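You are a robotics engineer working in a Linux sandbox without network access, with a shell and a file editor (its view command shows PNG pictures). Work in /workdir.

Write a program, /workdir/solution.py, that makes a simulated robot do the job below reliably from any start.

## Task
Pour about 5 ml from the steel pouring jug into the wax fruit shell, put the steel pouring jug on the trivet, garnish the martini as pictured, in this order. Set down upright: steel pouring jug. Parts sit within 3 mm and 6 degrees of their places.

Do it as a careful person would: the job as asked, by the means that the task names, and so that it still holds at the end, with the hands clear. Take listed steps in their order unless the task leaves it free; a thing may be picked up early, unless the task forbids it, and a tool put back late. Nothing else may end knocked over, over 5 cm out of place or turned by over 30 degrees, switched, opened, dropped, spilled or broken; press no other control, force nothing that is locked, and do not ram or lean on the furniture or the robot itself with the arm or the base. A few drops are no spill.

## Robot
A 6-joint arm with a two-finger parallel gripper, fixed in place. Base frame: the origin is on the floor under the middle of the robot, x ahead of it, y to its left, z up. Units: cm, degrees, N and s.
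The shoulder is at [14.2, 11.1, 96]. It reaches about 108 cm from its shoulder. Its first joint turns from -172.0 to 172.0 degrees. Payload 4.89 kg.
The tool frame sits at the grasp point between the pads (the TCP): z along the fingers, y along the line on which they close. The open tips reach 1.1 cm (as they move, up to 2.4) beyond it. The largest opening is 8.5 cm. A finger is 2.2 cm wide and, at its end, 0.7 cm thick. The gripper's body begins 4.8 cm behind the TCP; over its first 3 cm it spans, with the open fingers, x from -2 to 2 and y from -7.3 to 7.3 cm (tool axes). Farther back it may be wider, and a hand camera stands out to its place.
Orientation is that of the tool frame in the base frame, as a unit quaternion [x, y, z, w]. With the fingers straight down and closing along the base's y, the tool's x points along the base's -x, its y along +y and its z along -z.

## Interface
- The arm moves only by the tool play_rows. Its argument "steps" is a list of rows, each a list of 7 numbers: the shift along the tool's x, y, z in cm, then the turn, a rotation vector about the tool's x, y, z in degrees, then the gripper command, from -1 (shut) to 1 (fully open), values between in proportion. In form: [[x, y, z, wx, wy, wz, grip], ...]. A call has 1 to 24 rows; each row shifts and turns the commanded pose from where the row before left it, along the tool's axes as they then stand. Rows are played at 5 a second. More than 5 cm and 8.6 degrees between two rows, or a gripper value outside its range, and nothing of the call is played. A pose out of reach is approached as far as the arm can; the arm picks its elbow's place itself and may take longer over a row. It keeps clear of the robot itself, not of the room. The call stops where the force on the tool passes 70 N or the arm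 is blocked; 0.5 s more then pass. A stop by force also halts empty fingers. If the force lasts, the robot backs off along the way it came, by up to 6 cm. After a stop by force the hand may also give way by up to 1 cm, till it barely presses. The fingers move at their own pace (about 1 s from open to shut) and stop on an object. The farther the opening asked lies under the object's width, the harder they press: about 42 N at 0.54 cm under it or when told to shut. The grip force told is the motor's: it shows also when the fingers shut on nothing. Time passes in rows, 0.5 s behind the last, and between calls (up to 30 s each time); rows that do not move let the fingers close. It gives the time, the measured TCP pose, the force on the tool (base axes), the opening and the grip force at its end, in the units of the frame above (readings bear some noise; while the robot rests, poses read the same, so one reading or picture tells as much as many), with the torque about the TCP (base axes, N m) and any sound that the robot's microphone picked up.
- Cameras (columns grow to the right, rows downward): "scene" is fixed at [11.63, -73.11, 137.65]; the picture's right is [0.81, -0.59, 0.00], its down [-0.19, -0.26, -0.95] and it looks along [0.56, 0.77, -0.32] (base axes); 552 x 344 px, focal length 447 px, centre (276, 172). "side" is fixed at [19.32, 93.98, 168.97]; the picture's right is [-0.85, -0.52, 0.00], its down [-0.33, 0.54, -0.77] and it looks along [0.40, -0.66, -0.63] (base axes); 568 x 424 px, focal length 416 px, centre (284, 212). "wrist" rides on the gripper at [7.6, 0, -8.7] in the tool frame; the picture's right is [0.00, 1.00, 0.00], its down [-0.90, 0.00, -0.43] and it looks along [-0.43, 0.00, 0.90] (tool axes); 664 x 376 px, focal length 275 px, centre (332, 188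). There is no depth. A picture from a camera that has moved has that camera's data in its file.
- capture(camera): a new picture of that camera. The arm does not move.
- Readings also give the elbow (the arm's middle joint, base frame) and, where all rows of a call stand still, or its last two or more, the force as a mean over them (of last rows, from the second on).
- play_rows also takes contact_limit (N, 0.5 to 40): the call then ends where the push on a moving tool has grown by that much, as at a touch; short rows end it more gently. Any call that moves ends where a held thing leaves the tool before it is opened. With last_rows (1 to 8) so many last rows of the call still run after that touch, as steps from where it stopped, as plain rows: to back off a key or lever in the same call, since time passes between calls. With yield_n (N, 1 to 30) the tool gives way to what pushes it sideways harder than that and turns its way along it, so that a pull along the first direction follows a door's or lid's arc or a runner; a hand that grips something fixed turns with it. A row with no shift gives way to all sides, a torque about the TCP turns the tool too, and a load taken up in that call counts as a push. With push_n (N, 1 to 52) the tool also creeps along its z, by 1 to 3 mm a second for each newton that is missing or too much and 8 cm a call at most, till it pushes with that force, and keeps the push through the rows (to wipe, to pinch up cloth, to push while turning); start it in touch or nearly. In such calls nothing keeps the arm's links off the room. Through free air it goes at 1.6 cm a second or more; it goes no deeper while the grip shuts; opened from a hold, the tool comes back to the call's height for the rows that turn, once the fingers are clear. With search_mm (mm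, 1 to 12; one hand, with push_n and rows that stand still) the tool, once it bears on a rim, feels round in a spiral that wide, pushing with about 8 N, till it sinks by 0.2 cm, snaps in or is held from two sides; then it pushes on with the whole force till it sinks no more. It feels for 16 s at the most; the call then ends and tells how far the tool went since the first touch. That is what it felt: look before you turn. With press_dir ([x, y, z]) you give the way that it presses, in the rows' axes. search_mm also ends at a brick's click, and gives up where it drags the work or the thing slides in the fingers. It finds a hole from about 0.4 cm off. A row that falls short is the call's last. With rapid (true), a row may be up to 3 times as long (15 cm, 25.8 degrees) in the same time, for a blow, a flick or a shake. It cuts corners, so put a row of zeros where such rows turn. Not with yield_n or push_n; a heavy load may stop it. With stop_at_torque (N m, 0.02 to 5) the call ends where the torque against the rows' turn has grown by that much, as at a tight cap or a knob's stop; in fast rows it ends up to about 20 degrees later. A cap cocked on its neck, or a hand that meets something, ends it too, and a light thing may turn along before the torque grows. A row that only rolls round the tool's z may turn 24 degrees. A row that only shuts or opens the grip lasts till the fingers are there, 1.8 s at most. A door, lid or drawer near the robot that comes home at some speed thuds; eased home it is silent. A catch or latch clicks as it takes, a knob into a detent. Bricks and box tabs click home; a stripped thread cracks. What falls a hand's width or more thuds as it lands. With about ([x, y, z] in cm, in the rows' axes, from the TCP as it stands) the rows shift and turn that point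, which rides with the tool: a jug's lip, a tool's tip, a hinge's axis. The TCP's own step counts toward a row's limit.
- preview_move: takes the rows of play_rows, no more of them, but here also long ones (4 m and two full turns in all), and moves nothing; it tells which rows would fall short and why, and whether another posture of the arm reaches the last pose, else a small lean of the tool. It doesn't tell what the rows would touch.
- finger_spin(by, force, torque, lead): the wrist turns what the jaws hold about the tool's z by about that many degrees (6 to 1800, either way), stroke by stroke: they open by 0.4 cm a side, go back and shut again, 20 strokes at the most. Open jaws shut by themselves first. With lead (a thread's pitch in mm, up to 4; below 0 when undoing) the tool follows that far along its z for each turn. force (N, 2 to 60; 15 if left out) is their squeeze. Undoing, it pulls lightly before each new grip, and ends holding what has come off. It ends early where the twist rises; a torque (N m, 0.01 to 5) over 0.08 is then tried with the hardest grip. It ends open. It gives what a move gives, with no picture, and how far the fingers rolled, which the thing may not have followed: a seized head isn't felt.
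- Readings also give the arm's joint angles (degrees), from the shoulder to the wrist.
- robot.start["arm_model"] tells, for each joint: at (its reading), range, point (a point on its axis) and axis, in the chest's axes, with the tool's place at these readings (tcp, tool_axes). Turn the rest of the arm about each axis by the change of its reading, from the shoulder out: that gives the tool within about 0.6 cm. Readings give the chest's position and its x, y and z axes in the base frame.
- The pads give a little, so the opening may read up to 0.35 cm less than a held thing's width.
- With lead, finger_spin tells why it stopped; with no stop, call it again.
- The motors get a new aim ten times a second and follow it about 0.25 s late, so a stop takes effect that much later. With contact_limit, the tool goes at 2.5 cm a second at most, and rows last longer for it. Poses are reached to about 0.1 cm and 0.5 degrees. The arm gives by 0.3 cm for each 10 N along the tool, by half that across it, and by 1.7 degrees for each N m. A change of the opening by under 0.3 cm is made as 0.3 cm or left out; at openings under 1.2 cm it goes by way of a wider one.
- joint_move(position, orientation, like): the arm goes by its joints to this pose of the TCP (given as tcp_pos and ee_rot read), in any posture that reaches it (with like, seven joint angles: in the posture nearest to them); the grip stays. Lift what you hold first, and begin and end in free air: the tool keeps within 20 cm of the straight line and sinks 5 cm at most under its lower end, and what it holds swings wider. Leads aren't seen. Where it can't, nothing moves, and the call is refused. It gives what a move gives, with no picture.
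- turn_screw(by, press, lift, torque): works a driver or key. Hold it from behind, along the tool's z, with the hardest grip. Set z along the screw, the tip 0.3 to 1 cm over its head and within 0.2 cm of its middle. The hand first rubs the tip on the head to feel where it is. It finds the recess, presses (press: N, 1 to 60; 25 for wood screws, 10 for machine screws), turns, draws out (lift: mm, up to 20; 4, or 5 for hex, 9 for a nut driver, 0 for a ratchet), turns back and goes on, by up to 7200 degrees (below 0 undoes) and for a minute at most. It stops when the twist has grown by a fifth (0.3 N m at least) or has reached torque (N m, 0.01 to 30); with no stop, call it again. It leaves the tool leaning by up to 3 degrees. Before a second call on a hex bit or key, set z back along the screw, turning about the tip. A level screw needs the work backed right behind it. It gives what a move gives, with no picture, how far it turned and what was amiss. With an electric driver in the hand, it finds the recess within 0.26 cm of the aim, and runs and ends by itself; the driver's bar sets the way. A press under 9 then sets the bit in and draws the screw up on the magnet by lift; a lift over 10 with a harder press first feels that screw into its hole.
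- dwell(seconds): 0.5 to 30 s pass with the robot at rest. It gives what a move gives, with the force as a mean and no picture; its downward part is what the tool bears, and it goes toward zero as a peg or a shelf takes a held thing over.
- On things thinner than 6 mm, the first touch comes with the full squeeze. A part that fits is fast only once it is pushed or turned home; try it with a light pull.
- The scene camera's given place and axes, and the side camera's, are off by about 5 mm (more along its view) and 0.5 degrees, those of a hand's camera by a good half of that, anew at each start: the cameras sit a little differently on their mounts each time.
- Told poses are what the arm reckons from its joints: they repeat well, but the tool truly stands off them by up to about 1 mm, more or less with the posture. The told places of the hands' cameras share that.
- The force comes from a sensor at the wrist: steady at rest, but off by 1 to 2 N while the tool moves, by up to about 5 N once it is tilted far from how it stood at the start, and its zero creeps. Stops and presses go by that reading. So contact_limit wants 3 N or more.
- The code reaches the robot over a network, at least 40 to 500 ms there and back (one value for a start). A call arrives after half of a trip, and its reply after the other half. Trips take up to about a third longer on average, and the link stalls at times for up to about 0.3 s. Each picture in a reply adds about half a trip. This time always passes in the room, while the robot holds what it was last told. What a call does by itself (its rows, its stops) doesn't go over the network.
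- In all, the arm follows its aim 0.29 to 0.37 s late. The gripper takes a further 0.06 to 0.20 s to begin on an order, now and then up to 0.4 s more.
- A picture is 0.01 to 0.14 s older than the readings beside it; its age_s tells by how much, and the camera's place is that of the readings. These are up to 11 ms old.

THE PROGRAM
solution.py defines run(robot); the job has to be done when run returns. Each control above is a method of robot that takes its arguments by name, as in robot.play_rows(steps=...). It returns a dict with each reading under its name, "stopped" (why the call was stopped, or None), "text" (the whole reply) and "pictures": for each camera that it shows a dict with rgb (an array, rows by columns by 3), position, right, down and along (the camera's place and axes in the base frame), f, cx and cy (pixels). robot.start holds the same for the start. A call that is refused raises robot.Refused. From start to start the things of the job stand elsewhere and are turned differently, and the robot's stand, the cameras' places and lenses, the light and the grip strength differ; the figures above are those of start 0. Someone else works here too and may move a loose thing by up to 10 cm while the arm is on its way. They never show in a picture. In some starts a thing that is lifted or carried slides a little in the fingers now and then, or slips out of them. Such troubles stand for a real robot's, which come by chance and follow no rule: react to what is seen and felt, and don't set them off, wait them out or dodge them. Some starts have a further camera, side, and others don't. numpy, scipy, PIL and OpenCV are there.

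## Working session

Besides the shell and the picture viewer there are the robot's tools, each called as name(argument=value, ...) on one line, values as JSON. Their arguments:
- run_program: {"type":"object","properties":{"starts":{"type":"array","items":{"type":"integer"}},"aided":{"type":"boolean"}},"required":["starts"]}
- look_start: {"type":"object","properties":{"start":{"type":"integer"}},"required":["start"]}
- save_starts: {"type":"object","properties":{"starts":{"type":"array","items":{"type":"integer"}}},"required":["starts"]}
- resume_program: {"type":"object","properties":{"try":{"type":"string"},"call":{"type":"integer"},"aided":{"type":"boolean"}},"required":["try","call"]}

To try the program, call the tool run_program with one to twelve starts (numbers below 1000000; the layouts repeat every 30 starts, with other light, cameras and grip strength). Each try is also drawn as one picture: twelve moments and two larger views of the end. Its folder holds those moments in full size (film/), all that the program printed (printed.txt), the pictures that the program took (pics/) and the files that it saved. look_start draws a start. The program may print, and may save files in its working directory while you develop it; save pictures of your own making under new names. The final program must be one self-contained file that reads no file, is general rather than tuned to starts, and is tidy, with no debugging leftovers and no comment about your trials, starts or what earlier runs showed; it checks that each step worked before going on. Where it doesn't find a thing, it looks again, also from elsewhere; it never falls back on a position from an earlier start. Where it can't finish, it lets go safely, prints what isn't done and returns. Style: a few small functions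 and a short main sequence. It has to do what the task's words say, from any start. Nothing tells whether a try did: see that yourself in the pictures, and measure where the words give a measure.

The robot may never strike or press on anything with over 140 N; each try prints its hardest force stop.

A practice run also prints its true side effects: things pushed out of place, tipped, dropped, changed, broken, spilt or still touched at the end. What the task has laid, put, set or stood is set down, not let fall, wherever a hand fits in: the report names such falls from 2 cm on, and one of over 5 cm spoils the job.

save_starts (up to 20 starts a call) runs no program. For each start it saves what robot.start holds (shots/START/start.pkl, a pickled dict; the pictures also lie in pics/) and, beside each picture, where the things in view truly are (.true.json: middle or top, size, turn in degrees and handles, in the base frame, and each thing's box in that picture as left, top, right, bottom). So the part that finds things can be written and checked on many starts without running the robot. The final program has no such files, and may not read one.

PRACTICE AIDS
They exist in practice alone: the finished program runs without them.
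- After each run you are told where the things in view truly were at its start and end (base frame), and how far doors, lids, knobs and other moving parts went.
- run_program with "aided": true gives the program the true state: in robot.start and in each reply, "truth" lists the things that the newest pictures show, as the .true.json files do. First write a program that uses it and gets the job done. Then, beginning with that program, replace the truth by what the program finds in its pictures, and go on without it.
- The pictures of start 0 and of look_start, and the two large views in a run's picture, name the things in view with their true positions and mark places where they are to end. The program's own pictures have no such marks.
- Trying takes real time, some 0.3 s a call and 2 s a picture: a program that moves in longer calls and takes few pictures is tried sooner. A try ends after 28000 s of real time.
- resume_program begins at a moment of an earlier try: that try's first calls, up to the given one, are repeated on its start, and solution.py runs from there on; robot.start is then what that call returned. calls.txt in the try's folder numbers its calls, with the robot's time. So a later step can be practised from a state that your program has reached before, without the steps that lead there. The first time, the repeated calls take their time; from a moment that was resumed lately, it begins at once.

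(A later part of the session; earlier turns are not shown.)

```bash
cd /workdir && ls && wc -l src/*.py dev/*.py && cat build.sh && cat src/10_geom.py src/20_arm.py
```

```text
build.sh
dev
pics
runs
shots
solution.py
src
start0
   101 src/10_geom.py
   106 src/20_arm.py
   186 src/25_vision.py
   134 src/30_things.py
   128 src/40_hand.py
   152 src/50_find.py
   171 src/60_place.py
   109 src/70_pour.py
    26 src/80_main.py
    19 dev/b1.py
    19 dev/b2.py
    23 dev/b3.py
    38 dev/ba.py
    34 dev/base0.py
    18 dev/crops.py
    29 dev/e1.py
    38 dev/e2.py
    17 dev/e3.py
    43 dev/e4.py
    31 dev/e5.py
    65 dev/e6.py
    68 dev/e7.py
    20 dev/e8.py
    11 dev/f1.py
    35 dev/f2.py
    20 dev/f3.py
    18 dev/f4.py
    23 dev/f5.py
    13 dev/g1.py
    15 dev/g2.py
     7 dev/g3.py
     9 dev/h1.py
    13 dev/h2.py
    13 dev/h3.py
    31 dev/k.py
    16 dev/lg.py
    16 dev/m1.py
    10 dev/m10.py
    15 dev/m2.py
    16 dev/m3.py
    13 dev/m4.py
    27 dev/m5.py
    23 dev/m6.py
    36 dev/m7.py
    15 dev/m8.py
    12 dev/m9.py
    31 dev/mock.py
    76 dev/mock2.py
    12 dev/mont.py
    12 dev/s1.py
    17 dev/s10.py
     5 dev/s11.py
     7 dev/s12.py
     9 dev/s13.py
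    15 dev/s2.py
    18 dev/s3.py
    16 dev/s4.py
    13 dev/s5.py
    13 dev/s6.py
     8 dev/s7.py
    35 dev/s8.py
    13 dev/s9.py
     6 dev/show.py
    33 dev/spy.py
     6 dev/t1.py
    15 dev/t2.py
   120 dev/util.py
    78 dev/x0.py
  2540 total
#!/bin/sh
cd /workdir; cat src/[1-8]*.py dev/spy.py "$@" > solution.py
import copy
import functools
import itertools
from dataclasses import dataclass

import cv2
import numpy as np
from scipy import ndimage, optimize
from scipy.spatial.transform import Rotation

# ---------------------------------------------------------------- geometry (cm, degrees, 4 x 4 poses)

X, Y, Z = np.eye(3)


def unit(v):
    v = np.asarray(v, float)
    return v / np.maximum(np.linalg.norm(v, axis=-1, keepdims=True), 1e-9)


def pose(p=(0, 0, 0), R=np.eye(3)):
    T = np.eye(4)
    T[:3, :3], T[:3, 3] = R, p
    return T


def shift(x=0., y=0., z=0.):
    return pose((x, y, z))


def turn(axis, degrees=1.):
    return pose(R=cv2.Rodrigues(np.radians(np.asarray(axis, float) * degrees))[0])


def nudge(step):
    """The pose of a shift followed by a rotation vector."""
    return pose(step[:3]) @ turn(step[3:6])


def step_of(T):
    return np.r_[T[:3, 3], Rotation.from_matrix(T[:3, :3]).as_rotvec(degrees=True)]


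def inv(T):
    return pose(-T[:3, :3].T @ T[:3, 3], T[:3, :3].T)


def apply(T, points):
    return np.asarray(points, float) @ T[:3, :3].T + T[:3, 3]


def wrap(angle, period=360.):
    return (angle + period / 2) % period - period / 2


def bearing(v):
    return np.degrees(np.arctan2(v[1], v[0]))


def tilt_of(T):
    return np.degrees(np.arccos(np.clip(T[2, 2], -1, 1)))


def ring(radius, z=0., centre=(0, 0), n=48):
    a = np.linspace(0, 2 * np.pi, n, endpoint=False)
    return np.c_[centre[0] + radius * np.cos(a), centre[1] + radius * np.sin(a), np.full(n, z)]


def lathe(*profile, n=32):
    """Rings of the given (radius, z)."""
    return np.vstack([ring(radius, z, n=n) for radius, z in profile])


def block(xs, ys, zs):
    return np.array(list(itertools.product(xs, ys, zs)), float)


def balls(a, b, radius, end_radius=None):
    """A row of spheres (x, y, z, r) from a to b."""
    n = int(np.linalg.norm(np.subtract(b, a)) / max(radius, .5)) + 2
    return np.linspace([*a, radius], [*b, end_radius or radius], n)


def carried(T, spheres):
    return np.c_[apply(T, spheres[:, :3]), spheres[:, 3]]


def line(A, B, pace=1., extra_turn=0., eased=False):
    """Poses from A to B, one for each row; the turn about the vertical may go the other way round."""
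    q = Rotation.from_matrix((B @ inv(A))[:3, :3]).as_quat()
    spin = wrap(2 * np.degrees(np.arctan2(q[2], q[3]))) + extra_turn
    rest = step_of(inv(turn(Z, spin) @ A) @ B)[3:]
    rows = max(np.linalg.norm((B - A)[:3, 3]) / 4.5, np.hypot(spin, np.linalg.norm(rest)) / 7.6) / pace
    shares = np.linspace(0, 1, int(rows * (1.6 if eased else 1)) + 2)[1:]
    return [pose(A[:3, 3] + s * (B - A)[:3, 3], (turn(Z, spin * s) @ A @ turn(rest, s))[:3, :3])
            for s in (np.sin(shares * np.pi / 2) ** 2 if eased else shares)]


def apart(A, B):
    """The distance and the angle between two poses."""
    return np.linalg.norm(step_of(inv(A) @ B).reshape(2, 3), axis=1)


# ---------------------------------------------------------------- the arm's build

SHOULDER, UPPER_ARM, FOREARM, WRIST_SIDE, WRIST_STEP, HAND = np.array([6., 0, 96]), 42.5, 39.2, 13.4, 10., 24.2
JOINT_RANGE = np.array([[-160, -80, 16, -58, 16, -168], [160, 100, 152, 250, 164, 168]])
FULL_OPEN, TABLE = 8.5, 90.
FINGERS_DOWN = turn(Y, 180)


def joints(T):
    """The joint angles for a tool pose, elbow up; None if it is out of reach."""
    w = T[:3, 3] - HAND * T[:3, 2] - SHOULDER
    if np.hypot(w[0], w[1]) < 22:
        return None
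    base = np.arctan2(w[1], w[0]) - np.arcsin(WRIST_SIDE / np.hypot(w[0], w[1]))
    c, s = np.cos(base), np.sin(base)
    x, z, w = np.array([T[:3, 0], T[:3, 2], w]) @ [[c, -s, 0], [s, c, 0], [0, 0, 1]]
    pitch = np.arctan2(-z[0], -z[2])
    u = np.array([np.cos(pitch), 0, -np.sin(pitch)])
    j = w - WRIST_STEP * u
    c = (j[0] ** 2 + j[2] ** 2 - UPPER_ARM ** 2 - FOREARM ** 2) / (2 * UPPER_ARM * FOREARM)
    if abs(c) > 1:
        return None
    elbow = np.arccos(c)
    lift = np.arctan2(j[0], j[2]) - np.arctan2(FOREARM * np.sin(elbow), UPPER_ARM + FOREARM * c)
    roll = np.arctan2(np.linalg.det([x, u, z]), -x @ u)
    q = np.degrees([base, lift, elbow, lift + elbow - pitch, np.arccos(np.clip(z[1], -1, 1)), roll])
    return q if ((q > JOINT_RANGE[0]) & (q < JOINT_RANGE[1])).all() else None


def effort(A, B):
    """How far the joints turn between two tool poses, in whole turns."""
    a, b = joints(A), joints(B)
    return 1. if a is None or b is None else abs(a - b).max() / 360


def links(q):
    """The poses of the elbow and of the first wrist joint."""
    elbow = pose(SHOULDER) @ turn(Z, q[0]) @ turn(Y, q[1]) @ shift(z=UPPER_ARM) @ turn(Y, q[2])
    return elbow, elbow @ shift(z=FOREARM) @ turn(Y, -q[3])


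def tip_reach(opening):
    """How far the finger tips lie beyond the TCP."""
    return np.sqrt(5.7 ** 2 - (opening / 2 - .6) ** 2) - 3.3


FOREARM_BALLS = balls((0, .7, 0), (0, .7, FOREARM), 6.5, 5.5)
WRIST_BALLS = np.vstack([balls((0, -1, 0), (0, WRIST_SIDE, 0), 5.5), balls((-3, WRIST_SIDE, 0), (WRIST_STEP, WRIST_SIDE, 0), 5.3)])
BODY_BALLS = np.vstack([balls((0, 0, -12), (0, 0, -27), 4.4), balls((0, -2, -6.8), (0, 2, -6.8), 2.4),
                        balls((-4.4, 0, -9.9), (-4.4, 0, -11), 2.2), balls((4, 0, -12), (7, 0, -10.5), 1.2),
                        balls((8.2, -.6, -10.1), (8.2, .6, -10.1), 2.3)])


@functools.cache
def hand_balls(opening):
    tip, y = tip_reach(opening), opening / 2
    finger = np.vstack([balls((x, y + .38, tip - .38), (x, y + .55, tip - 3.6), .4, .58) for x in (-.7, .7)] +
                       [balls((x, y + 1.3, tip - 4.6), (x, y * .55 + 3.4, tip - 6.2), 1.3) for x in (-.8, .8)] +
                       [balls((0, y * .55 + 3.6, tip - 6.4), (0, y * .2 + 4.8, -8.6), 1.9)] +
                       [balls((x, y + .8, tip - 4.8), (x, 1.3, -7.5), 1.) for x in (-1, 1)])
    return np.vstack([BODY_BALLS, finger, finger * [1, -1, 1, 1]])


def slab(half_x, half_y, bottom, top, centre=(0, 0)):
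    return [*centre, half_x, half_y, .01, .01, bottom, top]


def cone(bottom_radius, top_radius, bottom, top, centre=(0, 0)):
    return [*centre, 0, 0, bottom_radius, top_radius, bottom, top]


def skin(solids):
    """Points on slabs and cones, as spheres of no size."""
    rings = [(ring(r0 + s * (r1 - r0), z0 + s * (z1 - z0), n=16 if r1 > 1 else 5), a, b, x, y)
             for x, y, a, b, r0, r1, z0, z1 in solids for s in np.linspace(0, 1, int((z1 - z0) / 2.5) + 2)]
    points = np.vstack([p + np.sign(p) * [a, b, 0] + [x, y, 0] for p, a, b, x, y in rings])
    return np.c_[points, np.zeros(len(points))]


class Space:
    """The table and the solids on it, given as (pose, solids) pairs."""

    def __init__(self, placed, table=TABLE):
        self.table = table
        frames = np.array([inv(T @ shift(*solid[:2])) for T, solids in placed for solid in solids]).reshape(-1, 4, 4)
        self.turns, self.shifts = frames[:, :3, :3], frames[:, :3, 3:]
        self.sizes = np.reshape([solid[2:] for _, solids in placed for solid in solids], (-1, 6)).T[:, :, None]

    def gap(self, spheres):
        x, y, z = (self.turns @ spheres[:, :3].T + self.shifts).transpose(1, 0, 2)
        a, b, r0, r1, z0, z1 = self.sizes
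        level, flare = z.clip(z0, z1), (r1 - r0) / (z1 - z0)
        side = (np.hypot((abs(x) - a).clip(0), (abs(y) - b).clip(0)) - r0 - flare * (level - z0)) / np.hypot(1, flare)
        distance = np.hypot(side.clip(0), z - level).min(0, initial=99)
        return (np.minimum(distance, spheres[:, 2] - self.table) - spheres[:, 3]).min()

    def room(self, T, opening, load=np.zeros((0, 4))):
        """How clear the arm and its load are at a tool pose."""
        q = joints(T)
        if q is None:
            return -9.
        elbow, wrist = links(q)
        hand = np.vstack([hand_balls(round(opening, 1)), load])
        return self.gap(np.vstack([carried(elbow, FOREARM_BALLS), carried(wrist, WRIST_BALLS), carried(T, hand)]))
```

```bash
cd /workdir && cat src/25_vision.py src/30_things.py
```

```text
# ---------------------------------------------------------------- pictures and outline fitting

MOUNT = pose((7.62, 0, -8.64), np.array([[0, 1, 0], [-.9028, 0, -.4301], [-.4301, 0, .9028]]).T)
SHADES = dict(  # weights of the logarithms of red, green and blue
    dark=(-.33, -.33, -.33), light=(.33, .33, .33), pale=(-.6, .1, .9), grey=(-1.1, 0, 1.3), steel=(-1, -.2, .7), black=(-.6, -.3, .3),
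    pink=(1, -2.1, 1.1), mint=(-1.2, 1.9, -.6), green=(-.9, 1.3, -.4), yellow=(.5, .5, -1), red=(.9, -.9, 0), brown=(.1, -.9, .3),
    violet=(.3, -1.5, 1.2), straw=(-2.4, 3.3, -.7))


def sample(image, uv):
    """Interpolated picture values at pixel places of any shape."""
    flat = uv.reshape(-1, 2).astype(np.float32)
    padded = np.vstack([flat, np.zeros((512 - len(flat) % 512, 2), np.float32)]).reshape(-1, 512, 2)
    values = cv2.remap(image, padded, None, cv2.INTER_LINEAR, borderMode=cv2.BORDER_REPLICATE)
    return values.reshape(-1, *image.shape[2:])[:len(flat)].reshape(uv.shape[:-1] + image.shape[2:])


def told_tool(picture):
    """The tool pose that goes with a wrist picture."""
    axes = np.array([picture["right"], picture["down"], picture["along"]]).T
    return pose(picture["position"], Rotation.from_matrix(axes).as_matrix()) @ inv(MOUNT)


def finger_pieces(opening):
    """Convex pieces that cover the fingers in a wrist picture."""
    tip, y = tip_reach(opening), opening / 2
    pad = block((-1.12, 1.12), (y, y + .75), (tip - 3.8, tip))
    back = np.vstack([block((-.8, .8), (y + .7, y + 1.3), (tip - 4, tip - .6)), block((-1, 1), (y, y + 2.4), (tip - 5, tip - 3.8))])
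    link = np.vstack([block((-2, 2), (y + .2, y + 2.9), (tip - 5.5, tip - 3.7)), block((-2, 2), (y * .4, y * .5 + 5.2), (-7.4, -6))])
    body = block((-2, 2), (-4, 4), (-7.4, -4.8))
    return [piece * [1, side, 1] for piece in (pad, back, link) for side in (1, -1)] + [body]


class View:
    """A wrist picture, the pose of the tool that took it and the mask of what the hand leaves free."""

    def __init__(self, picture, tool, opening, mount):
        self.tool, self.f, self.centre = tool, picture["f"], np.array([picture["cx"], picture["cy"]]) - .5
        self.log, self.shades, self.floor = np.log(picture["rgb"].astype(np.float32) + 12), {}, 0.
        self.remount(mount)
        self.free = np.pad(np.ones(np.subtract(self.log.shape[:2], 6), np.float32), 3)
        self.free = self.behind(tool, finger_pieces(opening)).free

    def remount(self, mount):
        self.mount, self.camera = mount, self.tool @ mount

    def behind(self, T, pieces):
        """The same view without what some convex pieces hide."""
        view, cover = copy.copy(self), np.zeros_like(self.free)
        for piece in pieces:
            cv2.fillConvexPoly(cover, cv2.convexHull(self.project(apply(T, piece)).round().astype(np.int32)), 1)
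        view.free = self.free * (1 - cv2.dilate(cover, np.ones((5, 5))))
        return view

    def project(self, points, camera=None):
        q = apply(inv(self.camera if camera is None else camera), points)
        return q[..., :2] / np.maximum(q[..., 2:], .5) * self.f + self.centre

    def shade(self, name, blur=.7):
        key = name.strip("±_"), blur
        if key not in self.shades:
            self.shades[key] = cv2.GaussianBlur(self.log @ np.float32(SHADES[key[0]]), None, blur)
        return self.shades[key]


def moved(T, looks):
    return [(shade, [apply(T, piece) for piece in pieces]) for shade, pieces in looks]


def outline(view, T, pieces, spacing, covers):
    """Points (in the thing's frame), outward picture normals and pixels along the outline of a union of convex pieces."""
    hulls, points, normals, owners = [], [], [], []
    for k, piece in enumerate([*pieces, *covers]):
        uv = view.project(apply(T, piece)).astype(np.float32)
        order = cv2.convexHull(uv, returnPoints=False)[:, 0]
        order = np.r_[order, order[0]]
        sides = np.diff(uv[order], axis=0)
        run = np.r_[0, np.cumsum(np.linalg.norm(sides, axis=1))]
        at = np.linspace(0, run[-1], int(np.clip(run[-1] / spacing, 8, 300)), endpoint=False) + 1e-3
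        side_normals = unit(sides[:, ::-1] * [1, -1])
        hulls.append((side_normals, np.sum(side_normals * uv[order[:-1]], 1)))
        points.append(np.array([np.interp(at, run, c) for c in piece[order].T]).T)
        normals.append(side_normals[np.searchsorted(run, at).clip(1, len(sides)) - 1])
        owners.append(np.full(len(at), k))
    points, normals, owners = map(np.concatenate, (points, normals, owners))
    uv = view.project(apply(T, points))
    shown = (owners < len(pieces)) & (apply(T, points)[:, 2] > view.floor)
    for k, (side_normals, offsets) in enumerate(hulls):
        shown &= (owners == k) | ((uv @ side_normals.T - offsets).max(1) > .3)
    return points[shown], normals[shown], uv[shown]


def edges(view, T, looks, spacing=2.5, masked=True):
    """For each look (shade, pieces) of a thing that shows: its number, its shade and its outline.

    A shade with ± may be stronger or weaker than its background; one with _ lies behind the first look."""
    for k, (shade, pieces) in enumerate(looks):
        found = outline(view, T, pieces, spacing, looks[0][1] * ("_" in shade))
        shown = sample(view.free, found[2]) > (.9 if masked else -1)
        if shown.sum() > 2:
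            yield k, shade, *(part[shown] for part in found)


def edge_offsets(view, shade, normals, uv, reach):
    """How far along each normal the nearest strong edge lies, and how clear it is (0 to 1)."""
    steps = np.arange(-reach - 1, reach + 1.01, .5)
    places = uv[:, None] + steps[:, None] * normals[:, None]
    profile = ndimage.uniform_filter1d(sample(view.shade(shade), places), 3, axis=0, mode="nearest")
    drop = (profile[:, :-4] - profile[:, 4:]) * (sample(view.free, places[:, 2:-2]) > .9)
    drop, steps = abs(drop) if "±" in shade else drop, steps[2:-2]
    best = (drop * np.exp(-.5 * (steps / reach) ** 2))[:, 1:-1].argmax(1) + 1
    left, peak, right = (drop[np.arange(len(uv)), best + k] for k in (-1, 0, 1))
    fine = .25 * (right - left) / np.maximum(2 * peak - left - right, 1e-6)
    return steps[best] + fine.clip(-.5, .5), np.clip(peak / .12 - .15, 0, 1) * (abs(fine) < .5)


def motion(project):
    """Pixel motion per unit of each of the six pose steps."""
    return (np.stack([project(D) for D in SMALL_STEPS], -1) - project(np.eye(4))[..., None]) * 1e2


SMALL_STEPS = [nudge(step) for step in np.eye(6) * 1e-2]


def refine(looks, T, views, slack, reaches=(5, 4, 3, 2, 2), mount_slack=None):
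    """Fit a thing's pose to the edges in the views; slack is how far it may move along and about its own axes.

    With mount_slack the views' camera may move on the hand, too. Gives the share of the outline on edges and the pose."""
    start, mount, swell = T, views[0].mount, np.eye(len(looks))
    prior = 1 / np.maximum(np.r_[slack, mount_slack or [0] * 6, [.15] * len(looks)], 1e-4) ** 2
    for reach in reaches:
        rows, found = [], []
        for view in views:
            for k, shade, points, normals, uv in edges(view, T, looks):
                by_thing = motion(lambda D: view.project(apply(T @ D, points)))
                by_mount = motion(lambda D: view.project(apply(T, points), view.tool @ D @ view.mount)) if mount_slack else 0 * by_thing
                rows.append(np.c_[np.einsum("nk,nkj->nj", normals, np.dstack([by_thing, by_mount])), swell[[k] * len(uv)]])
                found.append(edge_offsets(view, shade, normals, uv, reach))
        if not rows:
            return 0., start
        rows, (offsets, clear) = np.vstack(rows), np.hstack(found)
        so_far = np.r_[step_of(inv(start) @ T), step_of(views[0].mount @ inv(mount)), [0] * len(looks)]
        step = np.zeros(len(prior))
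        for scale in reach * np.array([.7, .5, .4, .35, .35]):
            weights = clear / (1 + ((offsets - rows @ step) / scale) ** 2) ** 2
            step = np.linalg.solve(rows.T * weights @ rows + np.diag(prior), rows.T @ (weights * offsets) - prior * so_far)
        T = T @ nudge(step[:6])
        for view in views if mount_slack else ():
            view.remount(nudge(step[6:12]) @ view.mount)
    return np.mean(clear * (abs(offsets - rows @ step) < 1.2)), T


def scan(looks, T, views, offsets, blur):
    """Score a pose at each world offset by the edges along its outline. Gives the best score and pose."""
    total, count = np.zeros((2, len(offsets)))
    for view in views:
        if sample(view.free, view.project(apply(T, looks[0][1][0]).mean(0) + offsets)).any() or len(views) < 4:
            for _, shade, points, normals, _ in edges(view, T, looks, 3 * blur, masked=False):
                uv, image = view.project(apply(T, points) + offsets[:, None]), view.shade(shade, blur * .7)
                drop, seen = sample(image, uv - blur * normals) - sample(image, uv + blur * normals), sample(view.free, uv)
                total += (np.tanh((abs(drop) - .03 if "±" in shade else drop) / .15) * seen).sum(1)
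                count += seen.sum(1) * .8 + .2 * len(points)
    scores = total / (count + 15)
    return scores.max(), pose(offsets[scores.argmax()]) @ T


def best(scored, count=1):
    return sorted(scored, key=lambda pair: -pair[0])[:count]


def lattice(reach, step, axes=(X, Y)):
    """Offsets within a reach along some axes."""
    steps = np.array(list(itertools.product(np.arange(-(reach // step), reach // step + 1) * step, repeat=len(axes))))
    return steps[np.linalg.norm(steps, axis=1) <= reach] @ np.array(axes)


def mount_by_pads(view):
    """The camera's place on the hand, from where it sees the open pads."""
    face = np.array([[x * side, 4.29, z] for x, z in ((1.12, -2.7), (1.12, .7), (.79, 1.11)) for side in (1, -1)])
    pad = np.vstack([face, face + [0, .11, 0]])
    looks, bare = [("dark", [pad, pad * [1, -1, 1]])], copy.copy(view)
    bare.free = np.float32(np.indices(view.free.shape)[0] < view.project(apply(view.tool, [1.1, 4.3, -2.1]))[1])
    guess = scan(looks, view.tool, [bare], lattice(1.1, .15, (X, Y, Z)), 2)[1]
    return inv(refine(looks, guess, [bare], [.3, .3, .3, 0, 0, 0])[1]) @ view.tool @ view.mount


# ---------------------------------------------------------------- the things, each in a frame at the middle of its foot

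@dataclass(eq=False)
class Thing:
    name: str
    solids: list                # slabs and cones that cover it
    middle: tuple = (0, 0, 0)   # the point to look at
    looks: list = ()            # (shade, convex pieces) pairs
    side_looks: list = ()       # the same when it lies or is seen from the side, where they differ
    yaws: list = (0,)           # the turns that tell its upright poses apart
    falls: list = ()            # the ways it lies when it has fallen over
    slack: tuple = (0, 0, 5)    # how freely it tilts and turns when upright
    sunk: float = 0.            # how much of its foot a slot may hide
    size: float = 2.            # about half its width
    grips: list = ()            # (cost, tool pose, width)
    pose: np.ndarray = None
    sure: bool = False          # whether a close look has borne the pose out

    def centre(self):
        return apply(self.pose, self.middle)

    def pieces(self):
        return [skin([solid])[:, :3] for solid in self.solids]


def grips(point, width, azimuths, leans, *depths, ideal=0.):
    """Ways to hold a thing with the finger tips a depth beyond a point, deep ones preferred; a positive lean raises the camera."""
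    return [(abs(lean - ideal) / 40 + 3 * (max(depths) - depth),
             pose(point) @ turn(Z, azimuth) @ FINGERS_DOWN @ turn(Y, lean) @ shift(z=depth - tip_reach(width)), width)
            for azimuth in azimuths for lean in leans for depth in depths]


def petals(count, foot, reach, top):
    oval = ring(1, n=14)
    along = (1 + oval[:, 0]) / 2
    petal = np.c_[.1 + (reach - .1) * along, .54 * oval[:, 1], foot + (top - foot) * along]
    return [apply(turn(Z, 360 / count * k), petal) for k in range(count)]


def swirl_lobes():
    profile = (1.53, 0), (1.7, .3), (1.66, .85), (1.18, 1.38), (.3, 2), (0, 2), (0, 0)
    lobe = np.array([apply(turn(Z, angle - 13 * z), [radius * share, 0, z])
                     for radius, z in profile for angle, share in ((-22.5, .83), (-8, .96), (0, 1), (8, .96), (22.5, .83))])
    return [apply(turn(Z, 45 * k), lobe) for k in range(8)]


def uneven_ring(radii, z):
    return ring(np.interp(np.linspace(0, len(radii), 48, endpoint=False), range(len(radii)), radii, period=len(radii)), z)


def rounded_plate(half_x, half_y, radius, z):
    corner = ring(radius, z, n=24)
    return corner + np.sign(corner[:, :2].round(6)) @ [[half_x - radius, 0, 0], [0, half_y - radius, 0]]


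ALL_ROUND = range(0, 360, 15)
LIP = np.array([6., 0, 15.5])
BOARD_TOP, MARTINI_TOP, TRIVET_TOP, WICK_TOP = 1.8, 15.9, 1.8, 8.4
SHELL_WALL = np.array([2.1, 2.04, 2, 2.1, 2.07, 2.22, 2.23, 2.05, 2.15, 2.16, 2.17, 2.11, 2.15, 2.17, 2.17, 2.13])
SHELL_MOUTH = np.array([1.47, 1.47, 1.42, 1.42, 1.47, 1.42, 1.26, 1.5, 1.43, 1.35, 1.34, 1.35, 1.35, 1.41, 1.41, 1.45])

jug = Thing(
    "steel pouring jug", [cone(5.2, 5.2, 0, 15.5), cone(.5, 1.4, 12.5, 15.5, (4.6, 0)), slab(2.3, 1.2, 3.2, 14.3, (-7.4, 0))], (0, 0, 15.5),
    [("steel", [np.vstack([ring(5.2, 15.5, n=96), LIP + [0, .33, 0], LIP - [0, .33, 0]])]),
     ("±steel", [np.array([[x, y, z] for x, z in ((-5.6, 13.8), (-7.4, 14.25), (-8.9, 13)) for y in (-1.2, 1.2)])])],
    yaws=range(0, 360, 6), size=6,
    grips=[grip for side in (1, -1) for grip in grips(apply(turn(Z, side * 133), (5.1, 0, 13.8)), .6, [side * 223], [30], 1.9)])
shell = Thing(
    "wax fruit shell", [cone(1.7, 2.2, 0, 2.1)], (0, 0, 2),
    [("grey", [np.vstack([uneven_ring(SHELL_WALL * share, z) for share, z in ((.75, .2), (.91, .8), (1, 1.5), (1, 1.98))])]),
     ("dark", [uneven_ring(SHELL_MOUTH, 2.07)])],
    yaws=range(0, 360, 20), grips=grips((0, 0, 1.5), 4.2, ALL_ROUND, (0, -10, 10), .3))
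trivet = Thing("trivet", [cone(9, 9, 0, TRIVET_TOP)], (0, 0, TRIVET_TOP), [("steel", [lathe((8.9, .9), (8.9, TRIVET_TOP))])], slack=(0, 0, 0), size=9)
board = Thing(
    "serving board", [slab(12, 7, 0, BOARD_TOP)], (0, 0, BOARD_TOP),
    [("±brown", [rounded_plate(12, 7, 1.5, BOARD_TOP)]), ("dark", [ring(3.88, BOARD_TOP - .03, (-6, 1))]),
     ("dark", [ring(1.92, BOARD_TOP - .03, (6, 3))]), ("dark", [ring(.24, BOARD_TOP - .03, (.9, -4.1), 16)]),
     ("dark", [block((4.97, 10.23), (-4.41, -3.99), [BOARD_TOP - .03])])],
    yaws=range(0, 360, 4), size=10)
martini = Thing(
    "martini candle",
    [cone(3.7, 3.7, 0, .4), cone(.4, .4, 0, 9), cone(.7, 3.8, 8.7, 13.5), cone(3.8, 4.85, 13.5, 16.4), cone(.1, .1, 16, 17.1)], (0, 0, 14),
    [("light", [ring(4.5, MARTINI_TOP)]), ("dark", [block((-2.88, -2.12), (-2.47, .47), [MARTINI_TOP - .04])]),
     ("dark", [ring(.38, MARTINI_TOP - .04, (-1.2, 2.8), 16)]), ("±dark", [ring(1.6, MARTINI_TOP - .04, (2.4, 0))]),
     ("_yellow", [lathe((.7, 9), (3.87, 13.8))])],
    [("yellow", [lathe((.7, 9), (3.87, 13.8))]), ("_grey", [lathe((3.87, 13.8), (4.6, MARTINI_TOP - .1))])],
    range(0, 360, 10), [turn(Y, 86)], size=5, grips=grips((0, 0, 6), .76, ALL_ROUND, (-56, -62, -68, 70, 80, 90), 1.5, ideal=-64))
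shot = Thing(
    "shot glass candle", [cone(1.85, 2.15, 0, 5.75), cone(.1, .1, 5.7, WICK_TOP)], (0, 0, 4.5),
    [("pink", [ring(2.06, 5.7)]), ("_pink", [ring(1.78, .84)]), ("mint", [lathe((.105, 5.9), (.105, WICK_TOP - .04), n=8)])],
    [("pink", [lathe((1.78, .84), (2.08, 5.7))])],
    falls=[turn(Y, 86)], slack=(.3, .3, 0), size=2.5, grips=grips((0, 0, 4.6), 4.2, ALL_ROUND, (0, -20, 20, -45, 45, -60, 60, 72, 82), 1.1))
swirl = Thing(
    "wax cream swirl", [cone(1.6, 1.6, 0, .9), cone(1.6, .3, .9, 2)], (0, 0, 1), [("pale", swirl_lobes()), ("dark", [ring(.17, 1.92, n=12)])],
    yaws=(0, 15, 30), falls=[turn(Y, 35) @ turn(Z, roll) for roll in (0, 22)], grips=grips((0, 0, .6), 3.3, ALL_ROUND, (0, -10, 10, -20, 20), .35, .1))
blossom = Thing(
    "wax jasmine blossom", [cone(.17, .17, 0, 2.6), cone(.4, 1.8, 2.6, 3.4), cone(1.8, 1.3, 3.4, 4)], (0, 0, 3),
    [("grey", petals(6, 2.7, 1.86, 3.45) + [lathe((.2, 2.85), (1.08, 3.8), n=12)]), ("_green", [lathe((.1, 0), (.16, .12), (.16, 2.55), n=12)]),
     ("yellow", [lathe((.37, 3.15), (.18, 3.6), n=12)])],
    yaws=range(0, 60, 15), falls=[turn(Y, tilt) @ turn(Z, roll) for tilt in (43, 65) for roll in (0, 30)], slack=(3, 3, 8), sunk=1.1,
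    grips=grips((0, 0, 3.45), 3.5, ALL_ROUND, range(-60, 61, 15), .8, .5, ideal=-20))
sign = Thing(
    "name sign", [slab(2.5, .15, 0, 4)], (0, 0, 2.5), [("black", [block((-2.5, 2.5), (-.15, .15), (0, 4))])],
    yaws=range(0, 180, 12), falls=[turn(X, 90)], slack=(2, .5, 5), sunk=1., size=2.5, grips=grips((0, 0, 2.8), .3, (0, 180), (0, -15, 15, -30, 30), .7))
lime = Thing(
    "wax lime slice", [slab(1.7, .3, 0, 3.4)], (0, 0, 1.7),
    [("green", [apply(shift(z=1.7) @ turn(X, 90), lathe((1.68, -.2), (1.68, .2), (1.45, -.36), (1.45, .36)))])],
    yaws=range(0, 180, 15), falls=[turn(X, 90)], slack=(2, 0, 5), sunk=.7, grips=grips((0, 0, 2.3), .6, (0, 180), (0, -15, 15, -30, 30), .6))
straw = Thing(
    "striped wax straw", [cone(.3, .3, 0, 8)], (0, 0, 5),
    [("violet", [lathe((.29, 0), (.29, 8), n=12)]), ("red", [lathe((.29, 7.3), (.29, 8), n=12)])],
    falls=[turn(Y, 90)], slack=(2, 2, 0), sunk=1.2, grips=grips((0, 0, 6.2), .6, ALL_ROUND, (0, -20, 20, -45, 45), 1.4))
garnish_board = Thing(
    "garnish board", [slab(12, 12, 0, 1.4)], (0, 0, 1.4), [("straw", [rounded_plate(12, 12, 1, 1.4)])], yaws=range(0, 90, 4), size=12)
leaflet = Thing(
    "leaflet", [slab(7 - .22 * z, 21.2, z, z + 3, (7 + .22 * z, 0)) for z in range(0, 27, 3)], (1, 0, 2),
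    [("pale", [apply(turn(Y, 24), block([0], (-21, 21), (0, 29.7)))])], yaws=range(-12, 13, 2), size=12)
workshop = Thing(  # the fittings round the work, from the trivet's place
    "workshop", [slab(13, 20, 0, 14, (11, -33)), slab(40, 20, 0, 3, (0, -30)), slab(10, 20, 0, 24, (24, -15)), slab(10, 99, 0, 80, (42, 50)),
                 slab(7.5, 1.8, 0, 1.6, (.4, 32)), slab(11, 9, 0, 3, (1.5, 108)), slab(20, 20, 0, 16, (24, 137)), slab(20, 20, 0, 6, (9, 147))])
LOOSE = [jug, shell, martini, shot, swirl, blossom, sign, lime, straw]
THINGS = LOOSE + [board, trivet, garnish_board, leaflet, workshop]


def space(*without):
    """What the arm must keep clear of; till the tall things are found, that is all up to their height."""
    unseen = [] if jug.sure and martini.sure else [(shift(130, 0, TABLE), [slab(105, 200, 0, 19)])]
    return Space(placed(*without) + unseen)


def placed(*without):
    return [(thing.pose, thing.solids) for thing in THINGS if thing.pose is not None and thing not in without]
```

```bash
cd /workdir && cat src/40_hand.py src/50_find.py
```

```text
# ---------------------------------------------------------------- moving and looking

class Trouble(Exception):
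    """A step did not work."""


class Arm:
    """The robot, with what it holds (held) and that thing's pose in the tool frame (hold)."""

    def __init__(self, robot):
        self.robot, self.asked, self.mount, self.held, self.hold = robot, FULL_OPEN, MOUNT, None, None
        self.note(robot.start)
        self.aim = self.tool
        self.picture_offset = pose((self.tool - told_tool(robot.start["pictures"]["wrist"]))[:3, 3])

    def note(self, reading):
        self.reading, self.opening = reading, float(np.clip(reading["opening"], 0, FULL_OPEN))
        self.tool = pose(reading["tcp_pos"], Rotation.from_quat(reading["ee_rot"]).as_matrix())

    def play(self, path, **options):
        """Follow a list of poses. Tells whether the arm came through without a stop."""
        for part in (path[i:i + 24] for i in range(0, len(path), 24)):
            rows = [[*map(float, step_of(inv(a) @ b)), self.asked / FULL_OPEN * 2 - 1] for a, b in zip([self.aim] + part, part)]
            self.note(self.robot.play_rows(steps=rows, **options))
            lag = step_of(inv(part[-1]) @ self.tool)
            self.aim = self.tool if self.reading["stopped"] else part[-1] @ nudge(lag / 4 / max(1, np.linalg.norm(lag[:3])))
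            if self.reading["stopped"]:
                return False
        return True

    def move(self, T, pace=1., **options):
        return self.play(line(self.aim, T, pace, eased=True), **options)

    def grip(self, opening):
        self.asked = float(np.clip(opening, 0, FULL_OPEN))
        self.play([self.aim])

    def look(self):
        picture = self.robot.capture(camera="wrist")["pictures"]["wrist"]
        view = View(picture, self.picture_offset @ told_tool(picture), self.opening, self.mount)
        view.held, view.hold = self.held, self.hold
        return view

    def load(self):
        return carried(self.hold, skin(self.held.solids)) if self.held else np.zeros((0, 4))

    def travel(self, T, pace=1.):
        """Go to a pose by a way that is clear."""
        legs = route(self.aim, T, self.opening, self.load(), space(self.held), pace)
        if legs is None:
            raise Trouble("no clear way for the arm")
        if not all(self.play(part) for part in (legs if self.held else [sum(legs, [])])):
            raise Trouble(f"the arm was stopped: {self.reading['stopped']}")


def detours(A, B):
    """Lists of poses to pass between A and B, the plain ones first."""
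    def away(T, back, height):
        T = T @ shift(z=-back)
        T = shift(z=max(0, height - T[2, 3])) @ T
        wrist = apply(T, -HAND * Z) - SHOULDER
        return pose(-unit(wrist * [1, 1, 0]) * 1.2 * max(0, np.linalg.norm(wrist) - 86)) @ T
    yield []
    for height, back in itertools.product((0, 101, 106, 112, 118, 125), (0, 5, 11)):
        yield [away(A, back, height), away(B, back, height)]
    dice = np.random.default_rng(0)
    for spread in np.linspace(0, 12, 400):
        first, last = (away(T, dice.choice((0, 3, 6, 12)), 0) for T in (A, B))
        a, b = (shift(*dice.uniform(-spread, spread, 2)) @ away(T, dice.uniform(0, 8), dice.uniform(95, 122)) for T in (first, last))
        middle = pose(dice.uniform((36, -15, 112), (60, 55, 130)), (a if dice.random() < .5 else b)[:3, :3])
        yield [first, a, b, last] if dice.random() < .5 else [first, a, middle, b, last]


def route(A, B, opening, load, obstacles, pace):
    """Legs (lists of poses) of a clear way from A to B, or None."""
    ends = [obstacles.room(T, opening, load) - .15 for T in (A, B)]

    def clear(T):
        need = min(1.2, *(end + np.linalg.norm((T - P)[:3, 3]) / 12 for end, P in zip(ends, (A, B))))
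        return obstacles.room(T, opening, load) > max(need, -5)

    @functools.cache
    def leg(ends_as_bytes):
        a, b = np.frombuffer(ends_as_bytes).reshape(2, 4, 4)
        for extra_turn in (0, 360, -360) if effort(a, b) > .3 else (0,):
            if all(map(clear, line(a, b, .6, extra_turn)[::-1])):
                return line(a, b, pace, extra_turn, eased=len(load) > 0) if apart(a, b).max() > .01 else []

    for between in detours(A, B):
        if all(map(clear, between)):
            legs = list(itertools.takewhile(lambda found: found is not None,
                                            (leg(np.array(pair).tobytes()) for pair in itertools.pairwise([A, *between, B]))))
            if len(legs) == len(between) + 1:
                return legs


def viewpoints(arm, centre, distance, bearings, subject=None):
    """Clear tool poses of one orientation that show a point at the given places in the picture (degrees right and down)."""
    obstacles, load, screens = space(arm.held), arm.load(), Space(placed(arm.held, subject, workshop))
    eyes = -apply(MOUNT, unit(np.c_[np.tan(np.radians(bearings)), np.ones(len(bearings))])[:, None] * (distance + np.c_[[0, 3, 7, 12, 20]]))
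    options = []
    for azimuth, lean, sway in itertools.product(range(0, 360, 30), (0, -20, 20, -40, 40), (0, -20, 20, -35, 35)):
        facing = pose(centre) @ turn(Z, azimuth) @ FINGERS_DOWN @ turn(Y, lean) @ turn(X, sway)
        cameras = apply(facing, eyes[:, 0] + MOUNT[:3, 3])
        hidden = np.mean([screens.gap(balls(centre + 2.5 * unit(camera - centre), camera, .8)) < 0 for camera in cameras])
        cost = 3 * effort(arm.aim, facing @ pose(eyes[0, 0])) + (abs(lean) + abs(sway)) / 50 + 4 * hidden
        options += [(cost + 1.3 * k, [facing @ pose(eye) for eye in eyes[:, k]]) for k in range(5)]
    for _, poses in sorted(options, key=lambda option: option[0]):
        if all(obstacles.room(T, arm.opening, load) > 1.2 for T in poses):
            return poses
    raise Trouble("no place to look from")


def views_from(arm, poses, pace=1.):
    views = []
    for T in poses:
        arm.travel(T, pace)
        views.append(arm.look())
    return views


def views_on_arrival(arm, T, pace=1.):
    """Go to a pose, looking from both sides of it on the way and from the pose itself."""
    obstacles, load = space(arm.held), arm.load()
    sides = sorted((shift(z=1.5) @ T @ shift(-2, side) for side in (-6, 6)), key=lambda P: apart(arm.aim, P)[0])
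    return views_from(arm, [P for P in sides if obstacles.room(P, arm.opening, load) > .8] + [T], pace)


# ---------------------------------------------------------------- finding things

CLOSE, WIDE = ((-26, -7), (0, -21), (26, -7)), ((-20, -14), (0, -4), (20, -14))
LEAST_SUPPORT = .36


def ways_to_rest(thing):
    """Upright and fallen: the looks, the turns and the slack in tilt and turn."""
    upright = thing.looks, [turn(Z, yaw) for yaw in thing.yaws], thing.slack
    turns = [turn(Z, heading) @ fall for fall in thing.falls for heading in range(0, 360, 15)]
    return [upright] + [(thing.side_looks or thing.looks, turns, (6, 6, 8 * (len(thing.falls) > 1)))] * bool(turns)


def looks_from(thing, T, view):
    from_side = apply(inv(T), view.camera[:3, 3])[2] < thing.middle[2] + 3
    return thing.side_looks if thing.side_looks and from_side else thing.looks


def unhidden(views, thing):
    """The views without what other things in front of a thing hide."""
    centre = thing.centre()
    for view in views:
        depth = apply(inv(view.camera), centre)[2] + (thing.size > 8) * 30
        for other in LOOSE:
            T = view.tool @ view.hold if other is view.held else other.pose
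            if other is not thing and T is not None:
                pieces = [(piece, apply(inv(view.camera) @ T, piece)[:, 2]) for piece in other.pieces() if apply(T, piece)[:, 2].max() > centre[2]]
                view = view.behind(T, [piece for piece, depths in pieces if depths.min() > .5 and depths.mean() < depth])
        yield view


def above_slot(views, thing, T):
    views = [copy.copy(view) for view in views]
    for view in views:
        view.floor = T[2, 3] + thing.sunk + .15 if thing.sunk and tilt_of(T) < 20 else 0.
    return views


def fit(thing, views, reach=1.2):
    """The support and the pose of the best fit of a thing, in any of its ways to rest, near where it is thought to be."""
    views, found = list(unhidden(views, thing)), []
    for fallen, (looks, turns, slack) in enumerate(ways_to_rest(thing)):
        poses = [pose(thing.centre()) @ R @ inv(pose(thing.middle)) for R in turns]
        shown = above_slot(views, thing, poses[0])
        for _, T in best([scan(looks, T, shown, lattice(reach, reach / 3.1, (X, Y, Z)), 3) for T in poses], 3):
            support, T = refine(looks, T, shown, [.4, .4, .4, *slack], (7, 5, 4, 3, 2, 2))
            found.append((support * (1 if not fallen else .95 if tilt_of(T) > 15 else .7), T))
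    return best(found)[0]


def refit(thing, views):
    """Correct the pose of a thing that should not have moved."""
    looks, _, slack = ways_to_rest(thing)[-1 if tilt_of(thing.pose) > 15 else 0]
    looks = looks_from(thing, thing.pose, views[-1]) if looks is thing.looks else looks
    views = above_slot(unhidden(views, thing), thing, thing.pose)
    guess = scan(looks, thing.pose, views, lattice(.46, .15, (X, Y, Z)), 2)[1]
    support, T = refine(looks, guess, views, [.2, .2, .2, *np.multiply(slack, .4)])
    log("refit", thing.name, support, step_of(inv(thing.pose) @ T), len(views))
    if support < LEAST_SUPPORT * .7:
        raise Trouble(f"the {thing.name} is not where it was")
    thing.pose = T


def sweep(thing, views, places, count=5):
    """The supports and poses of the likeliest finds of a thing around some places (x, y), on the table or on a board."""
    step, blur = (.4, 2) if thing.size < 4 else (.7, 3) if thing.size < 8 else (1, 4)
    offsets = np.vstack([lattice(7, step) + height * Z for height in ((.2, 1.4) if thing in LOOSE[1:] else (0,))])
    found, kept, others = [], [], Space(placed(thing, board, garnish_board, trivet), 0)
    for looks, turns, _ in ways_to_rest(thing):
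        poses = [R @ inv(pose(thing.middle)) for R in turns[::2 if len(turns) < 30 else 3]]
        poses = [shift(z=TABLE - apply(T, np.vstack(thing.pieces()))[:, 2].min()) @ T for T in poses]
        shown = above_slot(views, thing, poses[0])
        for x, y in places:
            found += best([scan(looks, shift(x, y) @ T, shown, offsets, blur) for T in poses], 2)
    for _, thing.pose in best(found, len(found)):
        new = all(np.linalg.norm(thing.centre() - apply(T, thing.middle)) > 2.5 for _, T in kept)
        if new and len(kept) < count and others.gap(np.r_[thing.centre(), 0][None]) > .5:
            kept.append(fit(thing, views, max(1.2, step * 2.5)))
    thing.pose = None
    log("sweep", thing.name, *[np.r_[s, apply(T, thing.middle)] for s, T in best(kept, 2)])
    return best(kept, count)


def around(centre, reach):
    return centre[:2] + lattice(reach, 9.8)[:, :2]


def inspect(arm, thing):
    """Look closely at where a thing is thought to be. Gives the views if it is there."""
    views = views_from(arm, viewpoints(arm, thing.centre(), 11 + 2.1 * thing.size, CLOSE, thing))
    support, T = fit(thing, views)
    log("inspect", thing.name, support, T[:3, 3] - thing.pose[:3, 3], tilt_of(T))
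    thing.sure = support > LEAST_SUPPORT
    thing.pose = T if thing.sure else None
    return views if thing.sure else None


def work_area():
    """Spots that cover the part of the table where the things stand."""
    return apply(trivet.pose, block((-22,), (15, 42, 68, 94), (0,))) if trivet.pose is not None else block((65, 85), (-35, -10), (TABLE,))


def locate(arm, thing):
    """Get a close fix on a thing, searching round its last place and then the whole work area if need be. Gives the close views."""
    last = work_area()[-1] if thing.pose is None else np.r_[thing.centre()[:2], TABLE]
    views = thing.pose is not None and inspect(arm, thing)
    spots = iter([last, *(last + lattice(11, 11)[[0, 4, 1, 3]]), *sorted(work_area(), key=lambda spot: np.linalg.norm(spot - last))])
    while not views:
        spot = next(spots, None)
        if spot is None:
            raise Trouble(f"the {thing.name} was not found")
        wide = views_from(arm, viewpoints(arm, spot, 26 + 2 * thing.size, WIDE))
        for support, T in sweep(thing, wide, around(spot, 15), 4)[:2]:
            if support > LEAST_SUPPORT and not views:
                thing.pose = T
                views = inspect(arm, thing)
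    return views


def spot(thing, views, places):
    """Take the best find of a thing in some views, if it is a good one."""
    thing.pose = next((T for support, T in sweep(thing, views, places) if support > LEAST_SUPPORT), None)


def survey(arm):
    """Find everything, from far and then from nearer."""
    views = views_from(arm, [shift(52, y, 127) @ FINGERS_DOWN @ turn(Y, -10) for y in (-34, -18)])
    arm.mount = nudge(np.median([step_of(mount_by_pads(view) @ inv(MOUNT)) for view in views], 0)) @ MOUNT
    for view in views:
        view.remount(arm.mount)
    spot(trivet, views, around(np.array([76, -28]), 30))
    if trivet.pose is None:
        locate(arm, trivet)
    workshop.pose, leaflet.pose = trivet.pose, trivet.pose @ shift(-4, 63)
    views = views[1:] + [views_from(arm, viewpoints(arm, place, 46, [(0, -10)]))[0] for place in work_area()]
    arm.mount = nudge(np.median([step_of(mount_by_pads(view) @ inv(MOUNT)) for view in views], 0)) @ MOUNT
    for view in views:
        view.remount(arm.mount)
    everywhere = apply(trivet.pose, block(np.arange(-32, 0, 9.8), np.arange(5, 120, 9.8), [0]))[:, :2]
    spot(leaflet, views, around(leaflet.centre(), 15))
    for thing in jug, garnish_board, board, shell:
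        spot(thing, views, everywhere)
    if garnish_board.pose is None:
        locate(arm, garnish_board)
    middle = garnish_board.centre()
    views = views[3:] + [view for y in (-5, 9) for view in views_from(arm, viewpoints(arm, middle + y * Y, 36, WIDE[::2]))]
    for thing in martini, shot, lime, straw, sign, swirl, blossom:
        spot(thing, views, around(middle, 28 if thing is martini else 22))
    for thing in martini, board, jug, *(thing for thing in LOOSE if thing.pose is None):
        locate(arm, thing)
```

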